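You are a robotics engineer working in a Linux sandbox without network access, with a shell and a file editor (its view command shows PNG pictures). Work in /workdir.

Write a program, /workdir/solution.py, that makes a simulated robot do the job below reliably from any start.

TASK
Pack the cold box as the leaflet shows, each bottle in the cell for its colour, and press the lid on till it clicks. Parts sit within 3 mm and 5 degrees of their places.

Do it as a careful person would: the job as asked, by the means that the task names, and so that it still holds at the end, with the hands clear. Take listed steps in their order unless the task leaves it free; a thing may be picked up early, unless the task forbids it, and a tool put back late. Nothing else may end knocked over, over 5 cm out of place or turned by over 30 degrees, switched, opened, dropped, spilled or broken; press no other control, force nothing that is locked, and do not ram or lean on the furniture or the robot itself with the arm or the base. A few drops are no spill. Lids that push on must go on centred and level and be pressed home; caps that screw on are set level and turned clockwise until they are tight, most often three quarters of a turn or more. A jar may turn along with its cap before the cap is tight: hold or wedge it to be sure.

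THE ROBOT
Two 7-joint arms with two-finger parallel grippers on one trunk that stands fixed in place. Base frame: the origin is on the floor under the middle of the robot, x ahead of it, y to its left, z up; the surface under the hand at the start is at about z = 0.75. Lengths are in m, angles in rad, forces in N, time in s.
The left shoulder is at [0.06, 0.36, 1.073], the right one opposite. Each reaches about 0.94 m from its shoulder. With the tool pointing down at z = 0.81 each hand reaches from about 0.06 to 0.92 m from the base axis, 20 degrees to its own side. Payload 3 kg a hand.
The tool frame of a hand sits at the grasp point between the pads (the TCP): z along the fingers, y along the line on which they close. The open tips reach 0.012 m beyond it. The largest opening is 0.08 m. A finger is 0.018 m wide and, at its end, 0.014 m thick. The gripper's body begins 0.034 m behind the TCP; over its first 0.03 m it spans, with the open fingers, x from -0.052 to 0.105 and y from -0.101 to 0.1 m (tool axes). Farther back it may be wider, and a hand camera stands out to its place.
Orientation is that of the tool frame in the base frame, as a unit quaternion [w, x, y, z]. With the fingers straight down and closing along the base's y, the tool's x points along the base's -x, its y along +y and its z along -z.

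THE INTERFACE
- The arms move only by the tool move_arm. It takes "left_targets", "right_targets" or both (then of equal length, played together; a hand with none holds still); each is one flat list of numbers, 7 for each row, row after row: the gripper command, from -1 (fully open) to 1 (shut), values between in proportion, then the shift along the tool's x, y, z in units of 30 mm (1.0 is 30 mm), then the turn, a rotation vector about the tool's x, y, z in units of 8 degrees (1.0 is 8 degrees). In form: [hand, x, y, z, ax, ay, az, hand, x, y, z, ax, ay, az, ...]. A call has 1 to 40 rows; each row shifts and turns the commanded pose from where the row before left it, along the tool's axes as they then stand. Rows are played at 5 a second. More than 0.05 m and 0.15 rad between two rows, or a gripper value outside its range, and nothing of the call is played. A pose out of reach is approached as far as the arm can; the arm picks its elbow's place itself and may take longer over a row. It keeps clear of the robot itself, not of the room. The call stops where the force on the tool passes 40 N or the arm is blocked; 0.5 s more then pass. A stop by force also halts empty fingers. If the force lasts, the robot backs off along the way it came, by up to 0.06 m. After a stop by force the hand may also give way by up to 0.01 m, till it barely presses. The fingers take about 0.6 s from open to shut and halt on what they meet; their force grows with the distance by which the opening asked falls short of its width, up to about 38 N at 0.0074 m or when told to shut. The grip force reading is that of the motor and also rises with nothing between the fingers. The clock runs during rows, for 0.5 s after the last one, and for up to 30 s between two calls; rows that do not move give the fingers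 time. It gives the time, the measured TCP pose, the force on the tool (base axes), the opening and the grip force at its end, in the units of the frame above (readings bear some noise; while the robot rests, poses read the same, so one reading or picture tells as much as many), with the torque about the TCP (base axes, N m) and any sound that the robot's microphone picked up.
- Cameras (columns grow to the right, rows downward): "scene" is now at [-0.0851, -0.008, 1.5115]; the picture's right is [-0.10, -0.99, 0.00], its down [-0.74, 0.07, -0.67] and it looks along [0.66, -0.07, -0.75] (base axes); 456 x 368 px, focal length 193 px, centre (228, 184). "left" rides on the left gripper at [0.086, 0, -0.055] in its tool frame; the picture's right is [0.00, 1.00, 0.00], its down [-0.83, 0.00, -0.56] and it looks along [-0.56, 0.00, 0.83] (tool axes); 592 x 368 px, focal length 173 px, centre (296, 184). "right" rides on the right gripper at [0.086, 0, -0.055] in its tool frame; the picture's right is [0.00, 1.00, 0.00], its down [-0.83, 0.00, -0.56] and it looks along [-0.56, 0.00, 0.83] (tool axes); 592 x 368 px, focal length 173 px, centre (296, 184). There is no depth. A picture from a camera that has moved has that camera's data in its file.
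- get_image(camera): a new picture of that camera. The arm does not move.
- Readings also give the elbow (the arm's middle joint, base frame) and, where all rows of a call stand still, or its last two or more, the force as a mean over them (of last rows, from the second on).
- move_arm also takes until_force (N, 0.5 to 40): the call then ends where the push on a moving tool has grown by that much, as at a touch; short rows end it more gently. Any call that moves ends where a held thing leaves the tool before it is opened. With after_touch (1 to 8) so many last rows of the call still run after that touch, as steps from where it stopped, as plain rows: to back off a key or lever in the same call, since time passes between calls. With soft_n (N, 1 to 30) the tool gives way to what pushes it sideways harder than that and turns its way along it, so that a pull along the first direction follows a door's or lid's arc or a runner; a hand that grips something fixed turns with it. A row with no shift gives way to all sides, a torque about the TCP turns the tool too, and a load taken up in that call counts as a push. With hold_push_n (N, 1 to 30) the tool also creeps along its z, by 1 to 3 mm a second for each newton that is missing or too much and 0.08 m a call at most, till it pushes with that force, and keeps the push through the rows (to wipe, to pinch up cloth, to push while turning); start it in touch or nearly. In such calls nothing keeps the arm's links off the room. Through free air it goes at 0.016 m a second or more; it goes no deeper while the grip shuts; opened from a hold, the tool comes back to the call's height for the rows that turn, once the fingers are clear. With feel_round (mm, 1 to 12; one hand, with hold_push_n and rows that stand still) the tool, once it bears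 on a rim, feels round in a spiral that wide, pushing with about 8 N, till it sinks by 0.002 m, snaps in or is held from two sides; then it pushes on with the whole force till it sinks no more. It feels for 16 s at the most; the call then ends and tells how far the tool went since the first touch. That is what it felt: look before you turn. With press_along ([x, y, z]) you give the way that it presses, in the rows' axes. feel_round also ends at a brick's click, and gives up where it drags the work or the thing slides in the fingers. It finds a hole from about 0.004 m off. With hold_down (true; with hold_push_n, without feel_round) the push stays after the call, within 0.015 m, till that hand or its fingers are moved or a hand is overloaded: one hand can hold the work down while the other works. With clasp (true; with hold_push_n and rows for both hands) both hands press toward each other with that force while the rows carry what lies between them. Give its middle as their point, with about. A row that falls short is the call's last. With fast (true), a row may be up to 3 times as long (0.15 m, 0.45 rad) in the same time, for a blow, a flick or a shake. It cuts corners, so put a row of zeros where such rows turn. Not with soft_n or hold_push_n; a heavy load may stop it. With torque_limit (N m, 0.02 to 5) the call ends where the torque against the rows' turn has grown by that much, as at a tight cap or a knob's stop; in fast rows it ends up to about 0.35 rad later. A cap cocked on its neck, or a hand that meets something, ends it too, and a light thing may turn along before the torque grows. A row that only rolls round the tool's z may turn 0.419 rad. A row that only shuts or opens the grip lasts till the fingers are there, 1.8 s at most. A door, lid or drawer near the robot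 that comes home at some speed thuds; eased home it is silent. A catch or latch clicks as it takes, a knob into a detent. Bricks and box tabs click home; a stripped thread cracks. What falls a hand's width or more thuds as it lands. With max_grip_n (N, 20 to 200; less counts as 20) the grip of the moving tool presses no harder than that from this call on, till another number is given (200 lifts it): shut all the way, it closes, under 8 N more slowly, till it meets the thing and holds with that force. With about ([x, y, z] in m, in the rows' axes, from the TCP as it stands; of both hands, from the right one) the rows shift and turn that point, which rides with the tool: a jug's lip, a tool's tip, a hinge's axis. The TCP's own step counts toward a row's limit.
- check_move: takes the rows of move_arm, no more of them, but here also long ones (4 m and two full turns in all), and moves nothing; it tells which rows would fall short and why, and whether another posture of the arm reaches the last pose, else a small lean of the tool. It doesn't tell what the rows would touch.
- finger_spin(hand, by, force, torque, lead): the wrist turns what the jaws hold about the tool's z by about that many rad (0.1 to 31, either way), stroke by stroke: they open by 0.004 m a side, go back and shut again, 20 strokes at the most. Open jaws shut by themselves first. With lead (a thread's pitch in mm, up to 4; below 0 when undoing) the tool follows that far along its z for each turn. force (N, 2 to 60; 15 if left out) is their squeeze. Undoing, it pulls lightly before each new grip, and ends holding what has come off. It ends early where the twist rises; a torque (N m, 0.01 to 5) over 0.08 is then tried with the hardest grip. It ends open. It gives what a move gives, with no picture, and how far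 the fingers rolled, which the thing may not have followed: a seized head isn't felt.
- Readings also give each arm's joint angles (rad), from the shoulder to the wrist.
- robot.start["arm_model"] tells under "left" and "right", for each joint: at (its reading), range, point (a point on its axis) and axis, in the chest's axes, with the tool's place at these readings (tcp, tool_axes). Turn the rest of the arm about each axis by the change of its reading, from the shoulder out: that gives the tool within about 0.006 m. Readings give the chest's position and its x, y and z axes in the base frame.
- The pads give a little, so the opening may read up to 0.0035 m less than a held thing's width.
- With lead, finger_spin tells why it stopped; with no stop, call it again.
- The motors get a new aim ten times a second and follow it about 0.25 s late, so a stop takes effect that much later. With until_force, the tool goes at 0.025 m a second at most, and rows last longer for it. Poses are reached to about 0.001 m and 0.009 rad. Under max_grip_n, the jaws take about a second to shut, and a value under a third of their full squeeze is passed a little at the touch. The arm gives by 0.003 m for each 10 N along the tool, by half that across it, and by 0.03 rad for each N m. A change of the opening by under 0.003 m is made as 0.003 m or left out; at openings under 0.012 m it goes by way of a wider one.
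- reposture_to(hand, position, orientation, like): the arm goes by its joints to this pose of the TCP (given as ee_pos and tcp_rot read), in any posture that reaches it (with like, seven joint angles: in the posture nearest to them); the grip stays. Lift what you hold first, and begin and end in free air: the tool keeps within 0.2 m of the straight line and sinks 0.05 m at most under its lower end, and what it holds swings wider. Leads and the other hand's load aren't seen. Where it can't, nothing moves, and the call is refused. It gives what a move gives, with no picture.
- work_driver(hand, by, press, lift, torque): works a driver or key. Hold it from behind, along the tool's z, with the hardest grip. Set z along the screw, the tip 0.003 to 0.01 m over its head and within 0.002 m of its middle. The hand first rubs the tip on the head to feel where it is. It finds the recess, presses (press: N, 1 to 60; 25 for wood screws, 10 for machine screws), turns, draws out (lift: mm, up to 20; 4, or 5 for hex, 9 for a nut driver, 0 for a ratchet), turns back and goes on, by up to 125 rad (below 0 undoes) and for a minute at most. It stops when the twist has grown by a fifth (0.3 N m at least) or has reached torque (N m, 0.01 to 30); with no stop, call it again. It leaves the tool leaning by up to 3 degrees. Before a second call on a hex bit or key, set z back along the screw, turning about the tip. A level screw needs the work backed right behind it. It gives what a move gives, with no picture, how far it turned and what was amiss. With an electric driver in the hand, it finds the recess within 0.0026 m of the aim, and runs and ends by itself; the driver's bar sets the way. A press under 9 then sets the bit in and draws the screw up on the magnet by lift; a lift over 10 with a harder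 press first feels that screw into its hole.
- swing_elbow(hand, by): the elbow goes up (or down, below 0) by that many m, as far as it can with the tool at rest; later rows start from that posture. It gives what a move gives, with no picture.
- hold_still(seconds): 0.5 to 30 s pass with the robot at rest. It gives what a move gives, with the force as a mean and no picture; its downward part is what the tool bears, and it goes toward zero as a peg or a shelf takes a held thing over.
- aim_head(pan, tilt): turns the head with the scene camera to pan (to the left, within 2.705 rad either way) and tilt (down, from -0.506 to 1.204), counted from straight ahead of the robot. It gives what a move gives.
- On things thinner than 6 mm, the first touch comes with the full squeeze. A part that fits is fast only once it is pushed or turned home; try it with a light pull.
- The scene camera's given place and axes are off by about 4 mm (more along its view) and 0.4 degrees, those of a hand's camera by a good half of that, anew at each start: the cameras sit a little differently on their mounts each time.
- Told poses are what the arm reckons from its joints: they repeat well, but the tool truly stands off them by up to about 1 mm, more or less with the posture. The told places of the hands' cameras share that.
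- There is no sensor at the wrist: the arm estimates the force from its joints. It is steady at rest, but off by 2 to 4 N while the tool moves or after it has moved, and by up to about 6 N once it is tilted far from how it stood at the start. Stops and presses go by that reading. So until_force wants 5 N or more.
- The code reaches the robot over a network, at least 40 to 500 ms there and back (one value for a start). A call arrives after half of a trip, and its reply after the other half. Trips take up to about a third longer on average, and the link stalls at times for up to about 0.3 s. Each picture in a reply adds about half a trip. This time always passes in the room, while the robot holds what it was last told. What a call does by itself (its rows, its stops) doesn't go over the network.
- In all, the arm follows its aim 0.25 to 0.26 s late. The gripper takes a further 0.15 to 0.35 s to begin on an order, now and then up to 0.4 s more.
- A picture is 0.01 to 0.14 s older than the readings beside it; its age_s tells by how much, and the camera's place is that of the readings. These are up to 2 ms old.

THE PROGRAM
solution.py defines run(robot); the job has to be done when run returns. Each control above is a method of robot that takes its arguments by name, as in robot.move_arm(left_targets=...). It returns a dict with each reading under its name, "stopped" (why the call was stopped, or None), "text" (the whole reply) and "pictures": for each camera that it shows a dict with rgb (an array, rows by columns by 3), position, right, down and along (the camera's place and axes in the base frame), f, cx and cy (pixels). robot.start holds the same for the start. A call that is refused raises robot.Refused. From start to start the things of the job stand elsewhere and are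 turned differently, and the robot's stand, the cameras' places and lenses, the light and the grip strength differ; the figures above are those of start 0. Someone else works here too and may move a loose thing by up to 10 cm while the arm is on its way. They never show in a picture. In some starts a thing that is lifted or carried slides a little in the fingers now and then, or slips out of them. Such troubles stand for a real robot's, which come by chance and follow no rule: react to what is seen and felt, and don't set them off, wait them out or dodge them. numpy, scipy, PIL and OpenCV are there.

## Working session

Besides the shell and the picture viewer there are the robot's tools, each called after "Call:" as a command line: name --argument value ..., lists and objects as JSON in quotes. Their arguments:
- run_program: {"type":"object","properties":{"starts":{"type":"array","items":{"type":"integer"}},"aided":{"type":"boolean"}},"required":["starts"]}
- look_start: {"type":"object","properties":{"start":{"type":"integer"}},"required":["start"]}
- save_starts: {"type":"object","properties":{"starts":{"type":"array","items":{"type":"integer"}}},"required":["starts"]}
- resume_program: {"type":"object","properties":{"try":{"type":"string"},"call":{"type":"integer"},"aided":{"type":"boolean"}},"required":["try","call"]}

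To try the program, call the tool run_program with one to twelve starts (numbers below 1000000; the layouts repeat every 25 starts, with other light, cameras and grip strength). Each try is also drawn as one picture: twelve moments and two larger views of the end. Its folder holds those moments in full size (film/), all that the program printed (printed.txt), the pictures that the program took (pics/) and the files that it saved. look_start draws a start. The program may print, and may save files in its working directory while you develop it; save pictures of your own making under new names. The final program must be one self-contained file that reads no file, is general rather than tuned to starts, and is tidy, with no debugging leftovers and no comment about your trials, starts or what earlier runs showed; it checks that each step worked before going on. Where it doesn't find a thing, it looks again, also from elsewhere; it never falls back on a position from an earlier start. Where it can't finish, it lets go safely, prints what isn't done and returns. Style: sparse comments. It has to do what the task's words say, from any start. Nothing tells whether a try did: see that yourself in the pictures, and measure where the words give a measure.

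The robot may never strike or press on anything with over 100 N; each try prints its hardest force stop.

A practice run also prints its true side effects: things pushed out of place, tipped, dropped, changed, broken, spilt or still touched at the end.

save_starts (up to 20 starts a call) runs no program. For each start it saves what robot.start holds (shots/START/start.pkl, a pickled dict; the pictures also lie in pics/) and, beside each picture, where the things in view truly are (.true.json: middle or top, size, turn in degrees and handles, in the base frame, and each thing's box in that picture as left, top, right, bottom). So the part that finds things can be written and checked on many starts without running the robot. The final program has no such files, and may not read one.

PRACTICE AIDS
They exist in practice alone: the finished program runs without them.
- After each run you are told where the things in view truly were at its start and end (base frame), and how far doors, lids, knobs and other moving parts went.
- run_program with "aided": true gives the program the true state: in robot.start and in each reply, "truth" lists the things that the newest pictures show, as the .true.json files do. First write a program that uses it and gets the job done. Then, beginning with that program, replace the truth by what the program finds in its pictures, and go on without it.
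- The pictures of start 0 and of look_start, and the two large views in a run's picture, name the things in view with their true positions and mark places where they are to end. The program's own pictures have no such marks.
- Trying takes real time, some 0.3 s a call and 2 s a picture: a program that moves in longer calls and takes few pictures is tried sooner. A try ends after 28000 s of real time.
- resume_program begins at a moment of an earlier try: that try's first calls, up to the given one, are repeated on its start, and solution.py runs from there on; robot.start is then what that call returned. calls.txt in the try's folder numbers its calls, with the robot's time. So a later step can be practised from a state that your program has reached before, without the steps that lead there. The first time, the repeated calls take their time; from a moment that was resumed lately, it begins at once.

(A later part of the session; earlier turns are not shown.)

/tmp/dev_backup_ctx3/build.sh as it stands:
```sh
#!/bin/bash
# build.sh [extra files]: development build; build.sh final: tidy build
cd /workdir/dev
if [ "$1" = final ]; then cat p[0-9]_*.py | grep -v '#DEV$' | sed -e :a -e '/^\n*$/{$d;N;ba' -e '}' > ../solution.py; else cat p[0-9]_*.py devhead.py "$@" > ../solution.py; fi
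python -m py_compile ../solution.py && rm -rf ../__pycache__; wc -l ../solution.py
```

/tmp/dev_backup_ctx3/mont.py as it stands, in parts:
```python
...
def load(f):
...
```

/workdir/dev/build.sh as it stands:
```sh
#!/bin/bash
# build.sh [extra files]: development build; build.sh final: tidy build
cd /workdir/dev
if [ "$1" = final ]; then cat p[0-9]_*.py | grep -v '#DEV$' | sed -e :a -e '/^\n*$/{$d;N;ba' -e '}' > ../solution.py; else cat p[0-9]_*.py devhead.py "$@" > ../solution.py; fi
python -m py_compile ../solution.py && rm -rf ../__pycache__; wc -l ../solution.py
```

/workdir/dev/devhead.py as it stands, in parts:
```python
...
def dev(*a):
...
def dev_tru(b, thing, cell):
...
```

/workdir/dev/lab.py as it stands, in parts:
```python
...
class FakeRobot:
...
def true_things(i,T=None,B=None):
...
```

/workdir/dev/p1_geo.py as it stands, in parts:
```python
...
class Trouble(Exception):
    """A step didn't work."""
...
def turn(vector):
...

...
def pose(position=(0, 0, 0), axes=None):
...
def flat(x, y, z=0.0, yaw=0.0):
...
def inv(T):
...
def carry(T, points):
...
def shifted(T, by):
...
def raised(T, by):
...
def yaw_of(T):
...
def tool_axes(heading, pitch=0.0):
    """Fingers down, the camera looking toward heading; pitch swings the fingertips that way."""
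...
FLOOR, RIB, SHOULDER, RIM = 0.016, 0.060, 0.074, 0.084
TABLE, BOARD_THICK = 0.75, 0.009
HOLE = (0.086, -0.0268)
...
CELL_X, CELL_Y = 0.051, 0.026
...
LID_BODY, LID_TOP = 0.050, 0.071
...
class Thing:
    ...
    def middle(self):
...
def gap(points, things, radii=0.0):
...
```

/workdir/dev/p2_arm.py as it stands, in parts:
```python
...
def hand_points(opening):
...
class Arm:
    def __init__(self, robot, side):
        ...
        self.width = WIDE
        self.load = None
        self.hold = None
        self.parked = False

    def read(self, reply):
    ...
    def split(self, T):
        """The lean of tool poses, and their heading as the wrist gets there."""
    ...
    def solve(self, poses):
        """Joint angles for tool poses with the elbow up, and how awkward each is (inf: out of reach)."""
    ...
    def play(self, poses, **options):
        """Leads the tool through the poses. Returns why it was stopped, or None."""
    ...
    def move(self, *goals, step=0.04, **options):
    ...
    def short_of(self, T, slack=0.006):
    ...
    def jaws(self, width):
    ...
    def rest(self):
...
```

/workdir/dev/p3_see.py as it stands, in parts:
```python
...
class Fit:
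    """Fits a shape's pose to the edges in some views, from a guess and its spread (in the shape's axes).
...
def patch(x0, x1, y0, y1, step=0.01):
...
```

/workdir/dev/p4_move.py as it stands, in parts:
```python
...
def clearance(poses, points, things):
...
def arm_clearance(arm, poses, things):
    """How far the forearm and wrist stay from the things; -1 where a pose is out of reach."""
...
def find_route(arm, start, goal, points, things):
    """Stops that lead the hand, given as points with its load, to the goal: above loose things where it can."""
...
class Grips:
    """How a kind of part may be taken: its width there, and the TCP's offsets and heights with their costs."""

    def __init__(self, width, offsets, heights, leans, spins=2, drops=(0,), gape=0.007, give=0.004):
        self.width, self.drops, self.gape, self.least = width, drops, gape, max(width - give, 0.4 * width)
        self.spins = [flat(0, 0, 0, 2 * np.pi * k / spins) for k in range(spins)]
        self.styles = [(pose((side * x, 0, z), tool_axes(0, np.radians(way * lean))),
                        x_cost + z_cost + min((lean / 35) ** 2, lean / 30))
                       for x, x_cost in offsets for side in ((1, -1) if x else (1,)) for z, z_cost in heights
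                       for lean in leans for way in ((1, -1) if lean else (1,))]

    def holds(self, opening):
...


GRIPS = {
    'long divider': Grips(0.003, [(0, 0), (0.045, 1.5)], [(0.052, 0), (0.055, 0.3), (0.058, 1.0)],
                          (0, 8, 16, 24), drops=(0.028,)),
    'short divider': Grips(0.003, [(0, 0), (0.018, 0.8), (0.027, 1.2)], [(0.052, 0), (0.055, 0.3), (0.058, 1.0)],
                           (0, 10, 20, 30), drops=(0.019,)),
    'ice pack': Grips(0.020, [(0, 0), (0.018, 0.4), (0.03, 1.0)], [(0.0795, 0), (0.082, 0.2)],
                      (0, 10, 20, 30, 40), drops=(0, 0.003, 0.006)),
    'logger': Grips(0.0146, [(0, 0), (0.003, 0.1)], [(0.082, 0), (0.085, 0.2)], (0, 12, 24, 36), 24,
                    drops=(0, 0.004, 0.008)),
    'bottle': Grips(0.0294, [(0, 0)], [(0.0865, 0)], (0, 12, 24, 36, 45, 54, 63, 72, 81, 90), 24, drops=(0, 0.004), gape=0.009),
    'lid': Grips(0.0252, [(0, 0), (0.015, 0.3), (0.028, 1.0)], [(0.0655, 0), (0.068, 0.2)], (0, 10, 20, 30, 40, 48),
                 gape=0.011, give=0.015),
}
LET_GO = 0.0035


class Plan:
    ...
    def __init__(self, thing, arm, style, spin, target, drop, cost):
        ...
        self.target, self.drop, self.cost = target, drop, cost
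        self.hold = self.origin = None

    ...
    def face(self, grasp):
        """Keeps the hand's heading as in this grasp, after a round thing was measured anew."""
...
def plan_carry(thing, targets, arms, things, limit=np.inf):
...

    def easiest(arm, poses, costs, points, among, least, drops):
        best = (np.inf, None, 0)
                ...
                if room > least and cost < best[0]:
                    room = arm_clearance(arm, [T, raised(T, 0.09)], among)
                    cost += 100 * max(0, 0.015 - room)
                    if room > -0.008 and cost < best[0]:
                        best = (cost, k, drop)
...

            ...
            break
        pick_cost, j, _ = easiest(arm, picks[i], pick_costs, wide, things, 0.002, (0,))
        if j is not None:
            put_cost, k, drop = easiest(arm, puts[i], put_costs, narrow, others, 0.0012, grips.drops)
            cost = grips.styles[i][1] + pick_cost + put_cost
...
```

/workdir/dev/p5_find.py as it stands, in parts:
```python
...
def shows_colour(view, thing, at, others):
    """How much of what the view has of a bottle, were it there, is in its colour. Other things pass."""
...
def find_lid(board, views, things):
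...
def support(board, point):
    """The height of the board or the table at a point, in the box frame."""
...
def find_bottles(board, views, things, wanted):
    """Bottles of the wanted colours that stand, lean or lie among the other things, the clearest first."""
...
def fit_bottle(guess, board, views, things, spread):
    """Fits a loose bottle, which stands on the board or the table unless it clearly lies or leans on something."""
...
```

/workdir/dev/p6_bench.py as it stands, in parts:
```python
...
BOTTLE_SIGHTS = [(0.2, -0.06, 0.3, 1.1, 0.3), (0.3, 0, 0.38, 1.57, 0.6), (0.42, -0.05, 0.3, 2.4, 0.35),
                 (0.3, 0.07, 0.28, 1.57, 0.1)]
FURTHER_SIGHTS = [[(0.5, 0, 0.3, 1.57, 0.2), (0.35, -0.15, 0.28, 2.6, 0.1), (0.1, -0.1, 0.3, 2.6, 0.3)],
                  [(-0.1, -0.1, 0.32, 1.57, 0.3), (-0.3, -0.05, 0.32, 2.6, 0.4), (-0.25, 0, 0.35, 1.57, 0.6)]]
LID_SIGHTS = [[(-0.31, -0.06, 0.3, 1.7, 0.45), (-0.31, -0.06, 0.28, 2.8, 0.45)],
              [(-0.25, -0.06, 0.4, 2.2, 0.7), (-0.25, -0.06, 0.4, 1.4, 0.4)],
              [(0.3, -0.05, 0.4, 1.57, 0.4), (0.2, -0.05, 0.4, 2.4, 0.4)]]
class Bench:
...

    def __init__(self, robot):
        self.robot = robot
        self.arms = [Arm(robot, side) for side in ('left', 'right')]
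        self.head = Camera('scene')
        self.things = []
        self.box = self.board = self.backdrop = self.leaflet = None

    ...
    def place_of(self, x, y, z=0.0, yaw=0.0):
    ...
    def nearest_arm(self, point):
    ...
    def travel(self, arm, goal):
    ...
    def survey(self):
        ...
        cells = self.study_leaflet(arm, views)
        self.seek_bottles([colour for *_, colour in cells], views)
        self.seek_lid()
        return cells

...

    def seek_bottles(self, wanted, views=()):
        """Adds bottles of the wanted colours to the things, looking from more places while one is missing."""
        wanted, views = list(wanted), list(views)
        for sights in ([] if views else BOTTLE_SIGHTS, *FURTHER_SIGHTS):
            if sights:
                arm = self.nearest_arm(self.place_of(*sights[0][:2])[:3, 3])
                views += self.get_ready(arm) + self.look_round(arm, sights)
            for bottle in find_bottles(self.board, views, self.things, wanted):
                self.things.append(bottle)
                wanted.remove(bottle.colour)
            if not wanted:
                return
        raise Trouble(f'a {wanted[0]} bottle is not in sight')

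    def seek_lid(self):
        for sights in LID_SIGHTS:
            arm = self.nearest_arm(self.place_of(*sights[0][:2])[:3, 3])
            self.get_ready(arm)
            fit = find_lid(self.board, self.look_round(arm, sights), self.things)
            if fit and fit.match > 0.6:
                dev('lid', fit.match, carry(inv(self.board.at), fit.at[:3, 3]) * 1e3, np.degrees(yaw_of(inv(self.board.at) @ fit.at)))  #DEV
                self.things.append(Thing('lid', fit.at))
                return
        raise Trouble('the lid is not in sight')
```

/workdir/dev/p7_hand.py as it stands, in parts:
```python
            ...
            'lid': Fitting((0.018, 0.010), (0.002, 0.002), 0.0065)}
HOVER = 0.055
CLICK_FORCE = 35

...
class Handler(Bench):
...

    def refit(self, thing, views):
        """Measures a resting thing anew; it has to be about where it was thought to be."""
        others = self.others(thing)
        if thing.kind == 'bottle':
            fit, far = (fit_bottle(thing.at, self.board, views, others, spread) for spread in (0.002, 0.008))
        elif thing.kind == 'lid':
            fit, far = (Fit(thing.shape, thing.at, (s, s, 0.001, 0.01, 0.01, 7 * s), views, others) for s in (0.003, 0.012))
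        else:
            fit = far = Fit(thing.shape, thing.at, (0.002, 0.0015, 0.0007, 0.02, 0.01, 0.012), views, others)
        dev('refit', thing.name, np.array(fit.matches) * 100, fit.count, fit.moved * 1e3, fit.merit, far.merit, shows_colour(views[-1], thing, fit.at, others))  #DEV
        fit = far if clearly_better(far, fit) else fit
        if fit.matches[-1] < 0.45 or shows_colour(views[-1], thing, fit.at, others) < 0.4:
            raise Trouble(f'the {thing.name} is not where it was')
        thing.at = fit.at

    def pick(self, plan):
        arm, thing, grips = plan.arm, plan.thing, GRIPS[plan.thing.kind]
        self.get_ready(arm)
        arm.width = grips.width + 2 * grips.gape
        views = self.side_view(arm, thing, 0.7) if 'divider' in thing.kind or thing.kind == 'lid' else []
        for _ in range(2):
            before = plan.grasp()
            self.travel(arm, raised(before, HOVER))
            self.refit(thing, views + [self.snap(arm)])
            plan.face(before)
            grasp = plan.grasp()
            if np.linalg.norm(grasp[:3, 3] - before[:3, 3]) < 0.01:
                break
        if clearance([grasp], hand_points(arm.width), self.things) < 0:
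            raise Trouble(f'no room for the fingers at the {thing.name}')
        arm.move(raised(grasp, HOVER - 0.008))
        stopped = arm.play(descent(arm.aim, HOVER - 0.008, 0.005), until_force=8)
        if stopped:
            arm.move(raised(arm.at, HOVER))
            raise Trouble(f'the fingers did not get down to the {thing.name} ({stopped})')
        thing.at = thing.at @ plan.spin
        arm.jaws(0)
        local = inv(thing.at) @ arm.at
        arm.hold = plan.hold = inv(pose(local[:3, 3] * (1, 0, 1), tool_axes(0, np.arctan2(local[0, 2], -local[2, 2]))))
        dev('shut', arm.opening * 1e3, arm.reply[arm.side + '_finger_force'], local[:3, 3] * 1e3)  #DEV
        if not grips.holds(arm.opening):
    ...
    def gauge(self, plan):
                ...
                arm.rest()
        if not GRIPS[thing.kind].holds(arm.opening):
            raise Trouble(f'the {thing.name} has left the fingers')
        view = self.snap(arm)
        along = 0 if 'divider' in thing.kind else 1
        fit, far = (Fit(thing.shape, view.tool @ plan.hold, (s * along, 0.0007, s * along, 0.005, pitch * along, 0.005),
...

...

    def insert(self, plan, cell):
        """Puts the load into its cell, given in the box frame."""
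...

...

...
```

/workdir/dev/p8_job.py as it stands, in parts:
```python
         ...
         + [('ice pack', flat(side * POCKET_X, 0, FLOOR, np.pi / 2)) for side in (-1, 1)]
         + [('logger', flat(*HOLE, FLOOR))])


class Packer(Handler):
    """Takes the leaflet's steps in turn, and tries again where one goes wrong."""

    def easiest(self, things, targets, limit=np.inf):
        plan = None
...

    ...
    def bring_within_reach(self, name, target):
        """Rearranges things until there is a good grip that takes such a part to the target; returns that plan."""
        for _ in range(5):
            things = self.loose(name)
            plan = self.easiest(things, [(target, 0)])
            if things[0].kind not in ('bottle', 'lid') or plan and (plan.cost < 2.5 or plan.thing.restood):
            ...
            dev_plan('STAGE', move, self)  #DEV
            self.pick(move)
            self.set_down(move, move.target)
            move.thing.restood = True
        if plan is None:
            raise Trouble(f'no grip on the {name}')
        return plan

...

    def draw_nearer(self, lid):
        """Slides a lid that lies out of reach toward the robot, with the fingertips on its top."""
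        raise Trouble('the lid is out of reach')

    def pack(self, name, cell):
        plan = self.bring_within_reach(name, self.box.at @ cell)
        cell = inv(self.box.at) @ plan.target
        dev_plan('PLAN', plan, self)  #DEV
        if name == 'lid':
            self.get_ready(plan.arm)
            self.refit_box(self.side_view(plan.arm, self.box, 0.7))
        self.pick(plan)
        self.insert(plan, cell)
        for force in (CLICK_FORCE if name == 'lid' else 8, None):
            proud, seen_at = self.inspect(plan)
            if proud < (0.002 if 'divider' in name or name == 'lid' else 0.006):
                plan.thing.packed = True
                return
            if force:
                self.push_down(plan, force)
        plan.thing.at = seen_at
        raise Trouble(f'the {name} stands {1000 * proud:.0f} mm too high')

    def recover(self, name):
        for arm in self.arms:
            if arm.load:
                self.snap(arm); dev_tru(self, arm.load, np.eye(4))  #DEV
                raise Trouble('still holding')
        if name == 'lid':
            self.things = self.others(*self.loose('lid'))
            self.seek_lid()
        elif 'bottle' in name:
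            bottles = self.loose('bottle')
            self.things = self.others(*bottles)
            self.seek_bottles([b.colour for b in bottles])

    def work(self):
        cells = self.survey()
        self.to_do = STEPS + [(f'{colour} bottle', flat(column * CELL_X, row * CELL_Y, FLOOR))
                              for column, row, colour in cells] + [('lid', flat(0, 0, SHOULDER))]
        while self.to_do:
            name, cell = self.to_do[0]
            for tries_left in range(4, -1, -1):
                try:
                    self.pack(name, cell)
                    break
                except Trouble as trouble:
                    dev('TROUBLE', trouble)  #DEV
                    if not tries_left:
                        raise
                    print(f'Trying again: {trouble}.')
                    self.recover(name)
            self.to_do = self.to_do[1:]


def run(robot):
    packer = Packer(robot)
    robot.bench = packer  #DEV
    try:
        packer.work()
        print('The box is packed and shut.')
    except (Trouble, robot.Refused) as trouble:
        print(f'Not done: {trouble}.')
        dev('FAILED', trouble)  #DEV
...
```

```bash
cd /workdir/dev; cp -r . /tmp/dev_backup_ctx5; python - <<'E'
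s=open('p4_move.py').read()
s=s.replace('''    """How a kind of part may be taken: its width there, and the TCP's offsets and heights with their costs."""

    def __init__(self, width, offsets, heights, leans, spins=2, drops=(0,), gape=0.007, give=0.004):
        self.width, self.drops, self.gape, self.least = width, drops, gape, max(width - give, 0.4 * width)
''','''    """How a kind of part may be taken: its width there, and the TCP's offsets and heights with their costs.

    Settling is how far it shifts and pitches in the closing fingers.
    """

    def __init__(self, width, offsets, heights, leans, spins=2, drops=(0,), gape=0.007, give=0.004, settling=(0, 0)):
        self.width, self.drops, self.gape, self.settling = width, drops, gape, settling
        self.least = max(width - give, 0.4 * width)
''')
s=s.replace('''(0, 10, 20, 30, 40), drops=(0, 0.003, 0.006)),''','''(0, 10, 20, 30, 40), drops=(0, 0.003, 0.006), settling=(0.0012, 0.025)),''')
s=s.replace('''drops=(0, 0.004, 0.008)),''','''drops=(0, 0.004, 0.008), settling=(0.0005, 0.008)),''')
s=s.replace('''(0, 12, 24, 36, 45, 54, 63, 72, 81, 90), 24, drops=(0, 0.004), gape=0.009),''','''(0, 12, 24, 36, 45, 54, 63, 72, 81, 90), 24,
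                    drops=(0, 0.004), gape=0.009, settling=(0.0015, 0.03)),''')
s=s.replace('''gape=0.011, give=0.015),''','''gape=0.011, give=0.015, settling=(0.001, 0.012)),''')
s=s.replace('''LET_GO = 0.0035
''','''LET_GO = 0.0035
HOVER = 0.055
''')
s=s.replace('''                    room = arm_clearance(arm, [T, raised(T, 0.09)], among)
                    cost += 100 * max(0, 0.015 - room)
''','''                    room = arm_clearance(arm, [T, raised(T, rise)], among)
                    cost += 100 * max(0, 0.015 - room) + (arm_clearance(arm, [raised(T, 0.1)], []) < 0)
''')
s=s.replace("def easiest(arm, poses, costs, points, among, least, drops):","def easiest(arm, poses, costs, points, among, least, drops, rise):")
s=s.replace("wide, things, 0.002, (0,))","wide, things, 0.002, (0,), HOVER)").replace("0.0012, grips.drops)","0.0012, grips.drops, 0.085)")
open('p4_move.py','w').write(s)

s=open('p6_bench.py').read()
s=s.replace('''        self.seek_bottles([colour for *_, colour in cells], views)
        self.seek_lid()
''','''        self.seek_bottles([colour for *_, colour in cells], views)
        self.seek_lid()
''')
old=s[s.index('    def seek_bottles('):]
new='''    def seek_bottles(self, wanted, views=()):
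        """Finds the loose bottles, looking from more places while one of the wanted colours is missing."""
        views = list(views)
        for sights in ([] if views else BOTTLE_SIGHTS, *FURTHER_SIGHTS):
            if sights:
                arm = self.nearest_arm(self.place_of(*sights[0][:2])[:3, 3])
                views += self.get_ready(arm) + self.look_round(arm, sights)
            self.things = self.others(*self.loose('bottle'))
            self.things += find_bottles(self.board, views, self.things, wanted)
            if len(self.loose('bottle')) == len(wanted):
                return

    def seek_lid(self):
        for sights in LID_SIGHTS:
            arm = self.nearest_arm(self.place_of(*sights[0][:2])[:3, 3])
            self.get_ready(arm)
            views = self.look_round(arm, sights)
            self.things = self.others(*self.loose('lid'))
            fit = find_lid(self.board, views, self.things)
            if fit and fit.match > 0.6:
                dev('lid', fit.match, carry(inv(self.board.at), fit.at[:3, 3]) * 1e3, np.degrees(yaw_of(inv(self.board.at) @ fit.at)))  #DEV
                self.things.append(Thing('lid', fit.at))
                return


'''
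s=s.replace(old,new); open('p6_bench.py','w').write(s)

s=open('p7_hand.py').read()
s=s.replace("HOVER = 0.055\n","")
old=s[s.index('    def refit(self'):s.index('    def insert(self')]
new='''    def refit(self, thing, views):
        """Measures a resting thing anew; it has to be about where it was thought to be."""
        others = self.others(thing)
        if thing.kind == 'bottle':
            fit, far = (fit_bottle(thing.at, self.board, views, others, spread) for spread in (0.002, 0.008))
        else:
            spread = (0.003, 0.003, 0.001, 0.01, 0.01, 0.02) if thing.kind == 'lid' else (0.002, 0.0015, 0.0007, 0.02, 0.01, 0.012)
            fit, far = (Fit(thing.shape, thing.at, k * np.array(spread), views, others) for k in (1, 4))
        dev('refit', thing.name, np.array(fit.matches) * 100, fit.count, fit.moved * 1e3, fit.merit, far.merit, shows_colour(views[-1], thing, fit.at, others))  #DEV
        fit = far if clearly_better(far, fit) else fit
        if fit.matches[-1] < 0.55 or shows_colour(views[-1], thing, fit.at, others) < 0.4:
            raise Trouble(f'the {thing.name} is not where it was')
        thing.at = fit.at

    def pick(self, plan):
        arm, thing, grips = plan.arm, plan.thing, GRIPS[plan.thing.kind]
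        self.get_ready(arm)
        arm.width = grips.width + 2 * grips.gape
        loaded = np.vstack([hand_points(grips.width), carry(inv(plan.style), thing.shape.hull)])
        if not find_route(arm, raised(plan.grasp(), 0.05), raised(plan.target @ plan.style, 0.085), loaded, self.others(thing)):
            arm.shunned += [plan.grasp(), plan.target @ plan.style]
            raise Trouble(f'no free way for the {thing.name}')
        views = [] if isinstance(thing.shape, Round) else self.side_view(arm, thing, 0.7)
        for _ in range(2):
            before = plan.grasp()
            self.travel(arm, raised(before, HOVER))
            self.refit(thing, views + [self.snap(arm)])
            plan.face(before)
            grasp = plan.grasp()
            if np.linalg.norm(grasp[:3, 3] - before[:3, 3]) < 0.01:
                break
        if clearance([grasp], hand_points(arm.width), self.things) < 0:
            raise Trouble(f'no room for the fingers at the {thing.name}')
        arm.move(raised(grasp, HOVER - 0.008))
        stopped = arm.play(descent(arm.aim, HOVER - 0.008, 0.005), until_force=8)
        if stopped or arm.short_of(grasp, 0.004):
            arm.shunned.append(grasp)
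            arm.move(raised(arm.at, HOVER))
            raise Trouble(f'the fingers did not get down to the {thing.name}')
        thing.at = thing.at @ plan.spin
        arm.jaws(0)
        local = inv(thing.at) @ arm.at
        arm.hold = plan.hold = inv(pose(local[:3, 3] * (1, 0, 1), tool_axes(0, np.arctan2(local[0, 2], -local[2, 2]))))
        dev('shut', arm.opening * 1e3, arm.reply[arm.side + '_finger_force'], local[:3, 3] * 1e3)  #DEV
        arm.load, arm.origin = thing, thing.at
        if not grips.holds(arm.opening):
            raise Trouble(f'the fingers missed the {thing.name}')
        stopped = arm.play([raised(arm.aim, h) for h in (0.005, 0.015, 0.03, 0.05)])
        if stopped or not grips.holds(arm.opening):
            raise Trouble(f'the {thing.name} did not come up')

    def gauge(self, plan):
        """Measures how the load sits in the fingers. Returns the view."""
        arm, thing, grips = plan.arm, plan.thing, GRIPS[plan.thing.kind]
        for _ in range(4):
            if thing.kind == 'lid' and grips.least < arm.opening < grips.width - 0.002:
                arm.rest()
        if not grips.holds(arm.opening):
            raise Trouble(f'the {thing.name} has left the fingers')
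        view = self.snap(arm)
        fit, far = (Fit(thing.shape, view.tool @ plan.hold, (shift, 0.0007, shift, 0.005, pitch, 0.005),
                        [view], self.others(thing), jitter=0, pivot=inv(plan.hold)[:3, 3])
                    for shift, pitch in (grips.settling, (0.004, 0.08) if any(grips.settling) else (0, 0)))
        dev('gauge', fit.match, fit.count, fit.moved * 1e3, fit.merit, 'far', far.merit, far.moved * 1e3, arm.opening * 1e3)  #DEV
        if clearly_better(far, fit):
            fit, plan.hold = far, inv(view.tool) @ far.at
        thing.at, arm.hold = fit.at, inv(view.tool) @ fit.at
        return view

    def refit_box(self, views):
        """Measures the box as this posture of the arm sees it."""
        spread = (0.0015, 0.0015, 0.001, 0.003, 0.003, 0.005)
        fit = Fit(self.box.shape, self.board.at, spread, views, self.others(self.box), jitter=0)
        if fit.match > 0.5 and fit.count > 80:
            self.box.at = fit.at

    def let_go(self, arm, at, room=LET_GO):
        thing = arm.load
        arm.jaws(max(0.012, GRIPS[thing.kind].width + 2 * room))
        arm.load, thing.at = None, at
        arm.play([raised(arm.aim, h) for h in (0.006, 0.015, 0.03, HOVER)])

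    def set_down(self, arm, place):
        """Lowers the load onto a place till it touches, and lets go."""
        self.travel(arm, raised(place, 0.03) @ inv(arm.hold))
        arm.play(descent(arm.aim, 0.04, 0.002), until_force=6)
        height = (arm.at @ arm.hold)[2, 3] - place[2, 3]
        dev('set', height * 1e3, arm.force)  #DEV
        if height > 0.009:
            arm.move(raised(arm.aim, 0.04))
            raise Trouble(f'something is in the way of the {arm.load.name}')
        self.let_go(arm, place, 0.006)

    def free_hand(self, arm):
        """After a mishap: puts the load back where it came from, or opens the empty fingers."""
        arm.rest()
        if GRIPS[arm.load.kind].holds(arm.opening):
            self.snap(arm); dev_tru(self, arm.load, inv(self.box.at) @ arm.at @ arm.hold)  #DEV
            self.set_down(arm, arm.origin)
        else:
            arm.move(raised(arm.aim, 0.02), until_force=10)
            self.let_go(arm, arm.origin, GRIPS[arm.load.kind].gape)

'''
s=s.replace(old,new)
s=s.replace('''            if not GRIPS[thing.kind].holds(arm.opening):
                raise Trouble(f'the {thing.name} has left the fingers')
            height = offset()[2, 3]
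''','''            if not GRIPS[thing.kind].holds(arm.opening):
                break
            height = offset()[2, 3]
''')
open('p7_hand.py','w').write(s)
s=open('p2_arm.py').read()
s=s.replace('''        self.load = None
        self.hold = None
''','''        self.load = self.hold = self.origin = None
''')
open('p2_arm.py','w').write(s)
s=open('p4_move.py').read()
s=s.replace("self.hold = self.origin = None","self.hold = None")
open('p4_move.py','w').write(s)
E
grep -n "origin" p*.py
```

```text
p1_geo.py:3:Every part is a small 3-D model that is fitted to the pictures. The box frame has its origin under
p2_arm.py:47:        self.load = self.hold = self.origin = None
p5_find.py:78:        origins = carry(eye, cells).astype(np.float32)[:, None]
p5_find.py:81:            local = origins + (np.vstack([points, face]) @ axes).astype(np.float32)
p7_hand.py:96:        arm.load, arm.origin = thing, thing.at
p7_hand.py:150:            self.set_down(arm, arm.origin)
p7_hand.py:153:            self.let_go(arm, arm.origin, GRIPS[arm.load.kind].gape)
```

```bash
cd /workdir/dev; python - <<'E'
s=open('p8_job.py').read()
s=s.replace('''         + [('logger', flat(*HOLE, FLOOR))])
''','''         + [('logger', flat(*HOLE, FLOOR))])
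LAST_STEP = ('lid', flat(0, 0, SHOULDER))
TRIES = 7
''')
s=s.replace('''    def easiest(self, things, targets''','''    def __init__(self, robot):
        super().__init__(robot)
        self.to_do = [*STEPS, ('bottles', None), LAST_STEP]

    def easiest(self, things, targets''')
s=s.replace('''        for _ in range(5):
            things = self.loose(name)
''','''        for _ in range(6):
            things = self.loose(name)
            if not things:
                raise Trouble(f'the {name} is not in sight')
''')
s=s.replace('''            self.pick(move)
            self.set_down(move, move.target)
''','''            self.pick(move)
            self.travel(move.arm, raised(move.target, 0.04) @ inv(move.arm.hold))
            self.gauge(move)
            self.set_down(move.arm, move.target)
''')
old=s[s.index('    def draw_nearer('):s.index('    def pack(')]
new='''    def draw_nearer(self, lid):
        """Slides a lid that lies out of reach toward the robot, with the fingertips on its top."""
        arm = min(self.arms, key=lambda a: np.linalg.norm(lid.middle() - a.shoulder))
        self.get_ready(arm)
        arm.width = 0
        self.refit(lid, self.side_view(arm, lid, 0.7))
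        spots = carry(lid.at, np.insert(patch(-0.09, 0.09, -0.04, 0.04), 2, LID_BODY, axis=1))
        touches = [pose(spot, tool_axes(arm.bearing(spot), lean)) @ pose((-0.009, 0, -0.012))
                   for spot in spots for lean in (0.3, 0.45, 0.6, 0.72)]
        options = []
        for T, awkward in zip(touches, arm.solve(touches)[1]):
            if awkward < np.inf and clearance([raised(T, 0.005)], hand_points(0), self.things) > 0.004:
                options += [(cost + 0.01 * awkward, T, slide) for cost, slide in self.slides(lid, arm, T[:3, 3])]
        if not options:
            raise Trouble('the lid is out of reach')
        _, touch, slide = min(options, key=lambda o: o[0])
        dev('DRAW', carry(inv(lid.at), touch[:3, 3]) * 1e3, np.degrees(np.arccos(-touch[2, 2])), slide @ self.board.at[:3, :3] * 1e3)  #DEV
        self.travel(arm, raised(touch, 0.025))
        arm.play(descent(arm.aim, 0.032, 0.002), until_force=6)
        dev('touch', (arm.at[:3, 3] - touch[:3, 3]) * 1e3, arm.force)  #DEV
        arm.move(shifted(arm.aim, slide), step=0.006)
        dev('drawn', (arm.at[:3, 3] - touch[:3, 3]) * 1e3, arm.force); self.snap(arm)  #DEV
        arm.move(raised(arm.aim, 0.05))
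        self.seek_lid()

    def slides(self, lid, arm, spot):
        """The shifts that a finger at this spot can give the lid without tipping it, each with its cost."""
        around, lever = self.others(lid, self.board), spot - lid.at[:3, 3]
        rim = carry(lid.at, lid.shape.hull[lid.shape.hull[:, 2] == 0])
        for aside in np.radians(np.arange(-75, 76, 15)):
            way = turn([0, 0, arm.bearing(spot) + aside]) @ (-1, 0, 0)
            bearing = (spot + 0.04 * way) * (1, 1, 0) + (0, 0, lid.at[2, 3] + 0.01)
            for length in (0.025, 0.05, 0.075) if gap(bearing[None], [lid]) < 0 else ():
                slide = length * way
                if gap(rim + slide, around) < 0.012 or support(self.board, np.array([bearing, lid.at[:3, 3] + 0.04 * way]) + slide).any():
                    break
                yield np.linalg.norm(lid.at[:3, 3] + slide - arm.shoulder) + 0.4 * abs(np.cross(lever, way)[2]), slide

'''
s=s.replace(old,new)
old=s[s.index('    def recover('):]
new='''    def recover(self, name):
        """Frees the hands, and looks anew for what may lie elsewhere by now."""
        for arm in self.arms:
            if arm.load:
                self.free_hand(arm)
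        if 'bottle' in name:
            self.seek_bottles([step.split()[0] for step, _ in self.to_do if 'bottle' in step])
        elif name == 'lid' and not any(lid.at[2, 3] > TABLE + RIB for lid in self.loose('lid')):
            self.seek_lid()

    def work(self):
        bottles = [(f'{colour} bottle', flat(column * CELL_X, row * CELL_Y, FLOOR)) for column, row, colour in self.survey()]
        self.to_do = [*STEPS, *bottles, LAST_STEP]
        failures = 0
        while self.to_do:
            name, cell = self.to_do[0]
            try:
                if failures:
                    self.recover(name)
                self.pack(name, cell)
                self.to_do, failures = self.to_do[1:], 0
            except Trouble as trouble:
                dev('TROUBLE', trouble)  #DEV
                failures += 1
                if failures == TRIES:
                    raise
                print(f'Trying again: {trouble}.')

    def withdraw(self, arm):
        """Leaves the hand empty and clear of everything."""
        try:
            if arm.load:
                self.free_hand(arm)
            if not arm.parked:
                self.park(arm)
        except (Trouble, self.robot.Refused):
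            if arm.load:
                arm.play(descent(arm.aim, 0.3, 0.005), until_force=6)
                self.let_go(arm, arm.at @ arm.hold)
            arm.move(raised(arm.aim, 0.05), until_force=10)


def run(robot):
    packer = Packer(robot)
    robot.bench = packer  #DEV
    try:
        packer.work()
        print('The box is packed and shut.')
        dev('DONE')  #DEV
    except (Trouble, robot.Refused) as trouble:
        print(f'Stopped: {trouble}. Not done: {", ".join(name for name, _ in packer.to_do)}.')
        dev('FAILED', trouble)  #DEV
    for arm in sorted(packer.arms, key=lambda arm: arm.load is None):
        packer.withdraw(arm)
'''
s=s.replace(old,new); open('p8_job.py','w').write(s)
E
cat > e7.py <<'E'

def _work(self):
    self.survey()
    self.things=[t for t in self.things if 'divider' not in t.kind or True]
    self.survey=lambda: []
    del STEPS[:]
    _w(self)
_w=Packer.work
Packer.work=_work
E
cat > t12.py <<'E'
from lab import *
import lab
class Stop(Exception): pass
class Sim(Packer):
    def get_ready(s,a): return []
    def refit(s,*a): pass
    def side_view(s,*a): return []
    def travel(s,a,T): print(a.side,a.solve([T])[0].round(1)); raise Stop
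for i in map(int,sys.argv[1:]):
    b=Sim(FakeRobot(i)); b.things=W=[t for t in true_things(i) if t.kind in('box','board','backdrop','lid','leaflet')]; b.box,b.board,b.backdrop=W[:3]; t0=time.time()
    lid=b.loose('lid')[0]; print(i,(carry(inv(b.board.at),lid.at[:3,3])*1e3).round(),np.degrees(yaw_of(inv(b.board.at)@lid.at)))
    try: b.draw_nearer(lid)
    except (Stop,Trouble) as e: print(e,time.time()-t0)
E
python t12.py 2 5 11
```

```text
2 [-306.  -88.    0.] 39.99999999999999
    DRAW [ 70.  -19.3  65. ] 34.4 [ 29.1 -69.1   0. ]
left [[ 0.1  1.2  0.   0.9 -0.   0.4  0. ]]
 0.2506880760192871
5 [-317.   -5.    0.] 11.999999999999991
    DRAW [ 58.6 -27.5  64.7] 25.8 [ 33.1 -67.3   0. ]
left [[ 0.1  1.1  0.   1.1  0.   0.5 -0. ]]
 0.3338775634765625
11 [-319.  -63.    0.] -159.0
    DRAW [-69.3  27.2  64.7] 25.8 [ 43.7 -60.9   0. ]
left [[ 0.2  1.1  0.   1.1 -0.   0.5  0. ]]
 0.31462693214416504
```

```bash
cd /workdir/dev; ./build.sh e7.py
```

```text
1928 ../solution.py
```

Call:
run_program --starts '[27,30,31,26]' --aided true

```text
start 27: the program ran to its end; ended at 223 s after 131 calls; force stops 0; side effects: none; picture: runs/016_start27/film.png
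truly, at the start (base frame, m): long divider middle [0.743, 0.148, 0.787], turned -135.0 degrees; short divider middle [0.749, 0.233, 0.787], turned -135.0 degrees; short divider middle [0.658, 0.142, 0.787], turned -135.0 degrees; ice pack middle [0.54, -0.023, 0.802], turned -135.0 degrees; ice pack middle [0.483, -0.08, 0.802], turned -135.0 degrees; pink yoghurt bottle middle [0.667, -0.201, 0.805], turned 78.0 degrees; yellow yoghurt bottle middle [0.586, -0.136, 0.805], turned -133.0 degrees; green yoghurt bottle middle [0.408, -0.087, 0.805], turned 170.0 degrees; yellow yoghurt bottle middle [0.734, -0.148, 0.805], turned 36.0 degrees; green yoghurt bottle middle [0.599, -0.274, 0.805], turned -135.0 degrees; pink yoghurt bottle middle [0.624, -0.059, 0.805], turned 39.0 degrees; temperature logger middle [0.61, 0.033, 0.803], turned -135.0 degrees; cold box lid middle [0.964, 0.318, 0.795], turned -95.0 degrees; cold box leaflet middle [0.736, -0.375, 0.883], turned -135.0 degrees
truly, at the end (base frame, m): long divider middle [0.743, 0.148, 0.787], turned -135.0 degrees; short divider middle [0.749, 0.232, 0.787], turned -135.0 degrees; short divider middle [0.658, 0.142, 0.787], turned -135.0 degrees; ice pack middle [0.54, -0.023, 0.802], turned -135.0 degrees; ice pack middle [0.483, -0.08, 0.802], turned -135.0 degrees; pink yoghurt bottle middle [0.667, -0.201, 0.805], turned 78.0 degrees; yellow yoghurt bottle middle [0.586, -0.136, 0.805], turned -133.0 degrees; green yoghurt bottle middle [0.408, -0.087, 0.805], turned 170.0 degrees; yellow yoghurt bottle middle [0.734, -0.148, 0.805], turned 36.0 degrees; green yoghurt bottle middle [0.599, -0.274, 0.805], turned -135.0 degrees; pink yoghurt bottle middle [0.624, -0.059, 0.805], turned 39.0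 degrees; cold box lid middle [0.879, 0.359, 0.795], turned -95.0 degrees
Trying again: no grip on the lid.
Trying again: the lid is out of reach.
Trying again: the lid is out of reach.
Trying again: the lid is out of reach.
Trying again: the lid is out of reach.
Trying again: the lid is out of reach.
Stopped: the lid is out of reach. Not done: lid.

start 30: the program ran to its end; ended at 182 s after 87 calls; force stops 0; side effects: none; picture: runs/016_start30/film.png
truly, at the start (base frame, m): long divider middle [0.672, 0.219, 0.787], turned -135.0 degrees; short divider middle [0.679, 0.304, 0.787], turned -135.0 degrees; short divider middle [0.587, 0.212, 0.787], turned -135.0 degrees; ice pack middle [0.469, 0.047, 0.802], turned -135.0 degrees; ice pack middle [0.412, -0.009, 0.802], turned -135.0 degrees; pink yoghurt bottle middle [0.573, -0.114, 0.805], turned -135.0 degrees; yellow yoghurt bottle middle [0.449, -0.148, 0.805], turned -171.0 degrees; green yoghurt bottle middle [0.491, 0.151, 0.805], turned 46.0 degrees; yellow yoghurt bottle middle [0.668, -0.153, 0.796], turned -128.0 degrees; green yoghurt bottle middle [0.495, -0.243, 0.796], turned -128.0 degrees; pink yoghurt bottle middle [0.518, -0.059, 0.805], turned -135.0 degrees; temperature logger middle [0.539, 0.104, 0.803], turned -135.0 degrees; cold box lid middle [0.96, 0.338, 0.795], turned -123.0 degrees; cold box leaflet middle [0.659, -0.303, 0.883], turned -135.0 degrees; packing board middle [0.695, 0.154, 0.767], turned -135.0 degrees; cold box middle [0.739, 0.11, 0.801], turned -135.0 degrees
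truly, at the end (base frame, m): long divider middle [0.672, 0.219, 0.787], turned -135.0 degrees; short divider middle [0.679, 0.304, 0.787], turned -135.0 degrees; short divider middle [0.587, 0.212, 0.787], turned -135.0 degrees; ice pack middle [0.469, 0.047, 0.802], turned -135.0 degrees; ice pack middle [0.412, -0.009, 0.802], turned -135.0 degrees; pink yoghurt bottle middle [0.574, -0.114, 0.805], turned -135.0 degrees; yellow yoghurt bottle middle [0.449, -0.148, 0.805], turned -171.0 degrees; green yoghurt bottle middle [0.491, 0.151, 0.805], turned 46.0 degrees; yellow yoghurt bottle middle [0.668, -0.153, 0.796], turned -128.0 degrees; green yoghurt bottle middle [0.495, -0.243, 0.796], turned -128.0 degrees; pink yoghurt bottle middle [0.518, -0.059, 0.805], turned -135.0 degrees; temperature logger middle [0.54, 0.104, 0.803], turned -135.0 degrees; cold box lid middle [0.74, 0.11, 0.869], turned -135.0 degrees
The box is packed and shut.

start 31: the program ran to its end; ended at 337 s after 195 calls; force stops 0; side effects: none; picture: runs/016_start31/film.png
truly, at the start (base frame, m): long divider middle [0.708, 0.042, 0.787], turned -135.0 degrees; short divider middle [0.714, 0.127, 0.787], turned -135.0 degrees; short divider middle [0.622, 0.035, 0.787], turned -135.0 degrees; ice pack middle [0.504, -0.129, 0.802], turned -135.0 degrees; ice pack middle [0.448, -0.186, 0.802], turned -135.0 degrees; pink yoghurt bottle middle [0.609, -0.291, 0.805], turned -135.0 degrees; yellow yoghurt bottle middle [0.457, -0.286, 0.805], turned 127.0 degrees; green yoghurt bottle middle [0.614, -0.16, 0.805], turned 169.0 degrees; yellow yoghurt bottle middle [0.662, -0.237, 0.805], turned -135.0 degrees; green yoghurt bottle middle [0.707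, -0.337, 0.793], turned -133.0 degrees; pink yoghurt bottle middle [0.559, -0.244, 0.805], turned -17.0 degrees; temperature logger middle [0.575, -0.073, 0.803], turned -135.0 degrees; cold box lid middle [0.921, 0.168, 0.795], turned -45.0 degrees; packing board middle [0.73, -0.023, 0.767], turned -135.0 degrees; cold box middle [0.774, -0.067, 0.801], turned -135.0 degrees; cold box leaflet middle [0.702, -0.494, 0.883], turned -135.0 degrees
truly, at the end (base frame, m): long divider middle [0.708, 0.042, 0.787], turned -135.0 degrees; short divider middle [0.714, 0.127, 0.787], turned -135.0 degrees; short divider middle [0.622, 0.035, 0.787], turned -135.0 degrees; ice pack middle [0.504, -0.129, 0.802], turned -135.0 degrees; ice pack middle [0.448, -0.186, 0.802], turned -135.0 degrees; pink yoghurt bottle middle [0.609, -0.29, 0.805], turned -135.0 degrees; yellow yoghurt bottle middle [0.457, -0.286, 0.805], turned 127.0 degrees; green yoghurt bottle middle [0.614, -0.16, 0.805], turned 169.0 degrees; yellow yoghurt bottle middle [0.662, -0.237, 0.805], turned -135.0 degrees; green yoghurt bottle middle [0.707, -0.337, 0.793], turned -133.0 degrees; pink yoghurt bottle middle [0.559, -0.244, 0.805], turned -17.0 degrees; cold box lid middle [0.819, 0.223, 0.795], turned -42.0 degrees; cold box leaflet middle [0.702, -0.494, 0.883], turned -135.0 degrees
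Trying again: no grip on the lid.
Trying again: no grip on the lid.
Trying again: the lid is out of reach.
Trying again: the lid is out of reach.
Trying again: the lid is out of reach.
Trying again: the lid is out of reach.
Stopped: the lid is out of reach. Not done: lid.

start 26: the program ran to its end; ended at 89 s after 50 calls; force stops 0; side effects: none; picture: runs/016_start26/film.png
truly, at the start (base frame, m): long divider middle [0.421, 0.48, 0.787], turned -90.0 degrees; short divider middle [0.365, 0.545, 0.787], turned -90.0 degrees; short divider middle [0.365, 0.415, 0.787], turned -90.0 degrees; ice pack middle [0.398, 0.215, 0.802], turned -90.0 degrees; ice pack middle [0.398, 0.135, 0.802], turned -90.0 degrees; pink yoghurt bottle middle [0.603, 0.009, 0.796], turned -171.0 degrees; yellow yoghurt bottle middle [0.569, 0.172, 0.805], turned 2.0 degrees; green yoghurt bottle middle [0.493, 0.198, 0.805], turned -84.0 degrees; yellow yoghurt bottle middle [0.586, 0.25, 0.805], turned -90.0 degrees; green yoghurt bottle middle [0.586, 0.1, 0.805], turned -90.0 degrees; pink yoghurt bottle middle [0.419, 0.062, 0.805], turned 99.0 degrees; temperature logger middle [0.408, 0.305, 0.803], turned -90.0 degrees; cold box lid middle [0.468, 0.782, 0.795], turned 94.0 degrees; cold box middle [0.545, 0.45, 0.801], turned -90.0 degrees; packing board middle [0.483, 0.45, 0.767], turned -90.0 degrees; cold box leaflet middle [0.78, 0.102, 0.883], turned -90.0 degrees
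truly, at the end (base frame, m): long divider middle [0.421, 0.48, 0.787], turned -90.0 degrees; short divider middle [0.365, 0.545, 0.787], turned -90.0 degrees; short divider middle [0.365, 0.415, 0.787], turned -90.0 degrees; ice pack middle [0.398, 0.215, 0.802], turned -90.0 degrees; ice pack middle [0.398, 0.135, 0.802], turned -90.0 degrees; pink yoghurt bottle middle [0.603, 0.009, 0.796], turned -171.0 degrees; yellow yoghurt bottle middle [0.569, 0.172, 0.805], turned 2.0 degrees; green yoghurt bottle middle [0.493, 0.198, 0.805], turned -84.0 degrees; yellow yoghurt bottle middle [0.586, 0.25, 0.805], turned -90.0 degrees; green yoghurt bottle middle [0.586, 0.1, 0.805], turned -90.0 degrees; pink yoghurt bottle middle [0.419, 0.062, 0.805], turned 99.0 degrees; temperature logger middle [0.408, 0.305, 0.803], turned -90.0 degrees; cold box lid middle [0.546, 0.45, 0.869], turned 90.0 degrees; cold box middle [0.546, 0.45, 0.801], turned -90.0 degrees; packing board middle [0.483, 0.45, 0.767], turned -90.0 degrees
The box is packed and shut.
```

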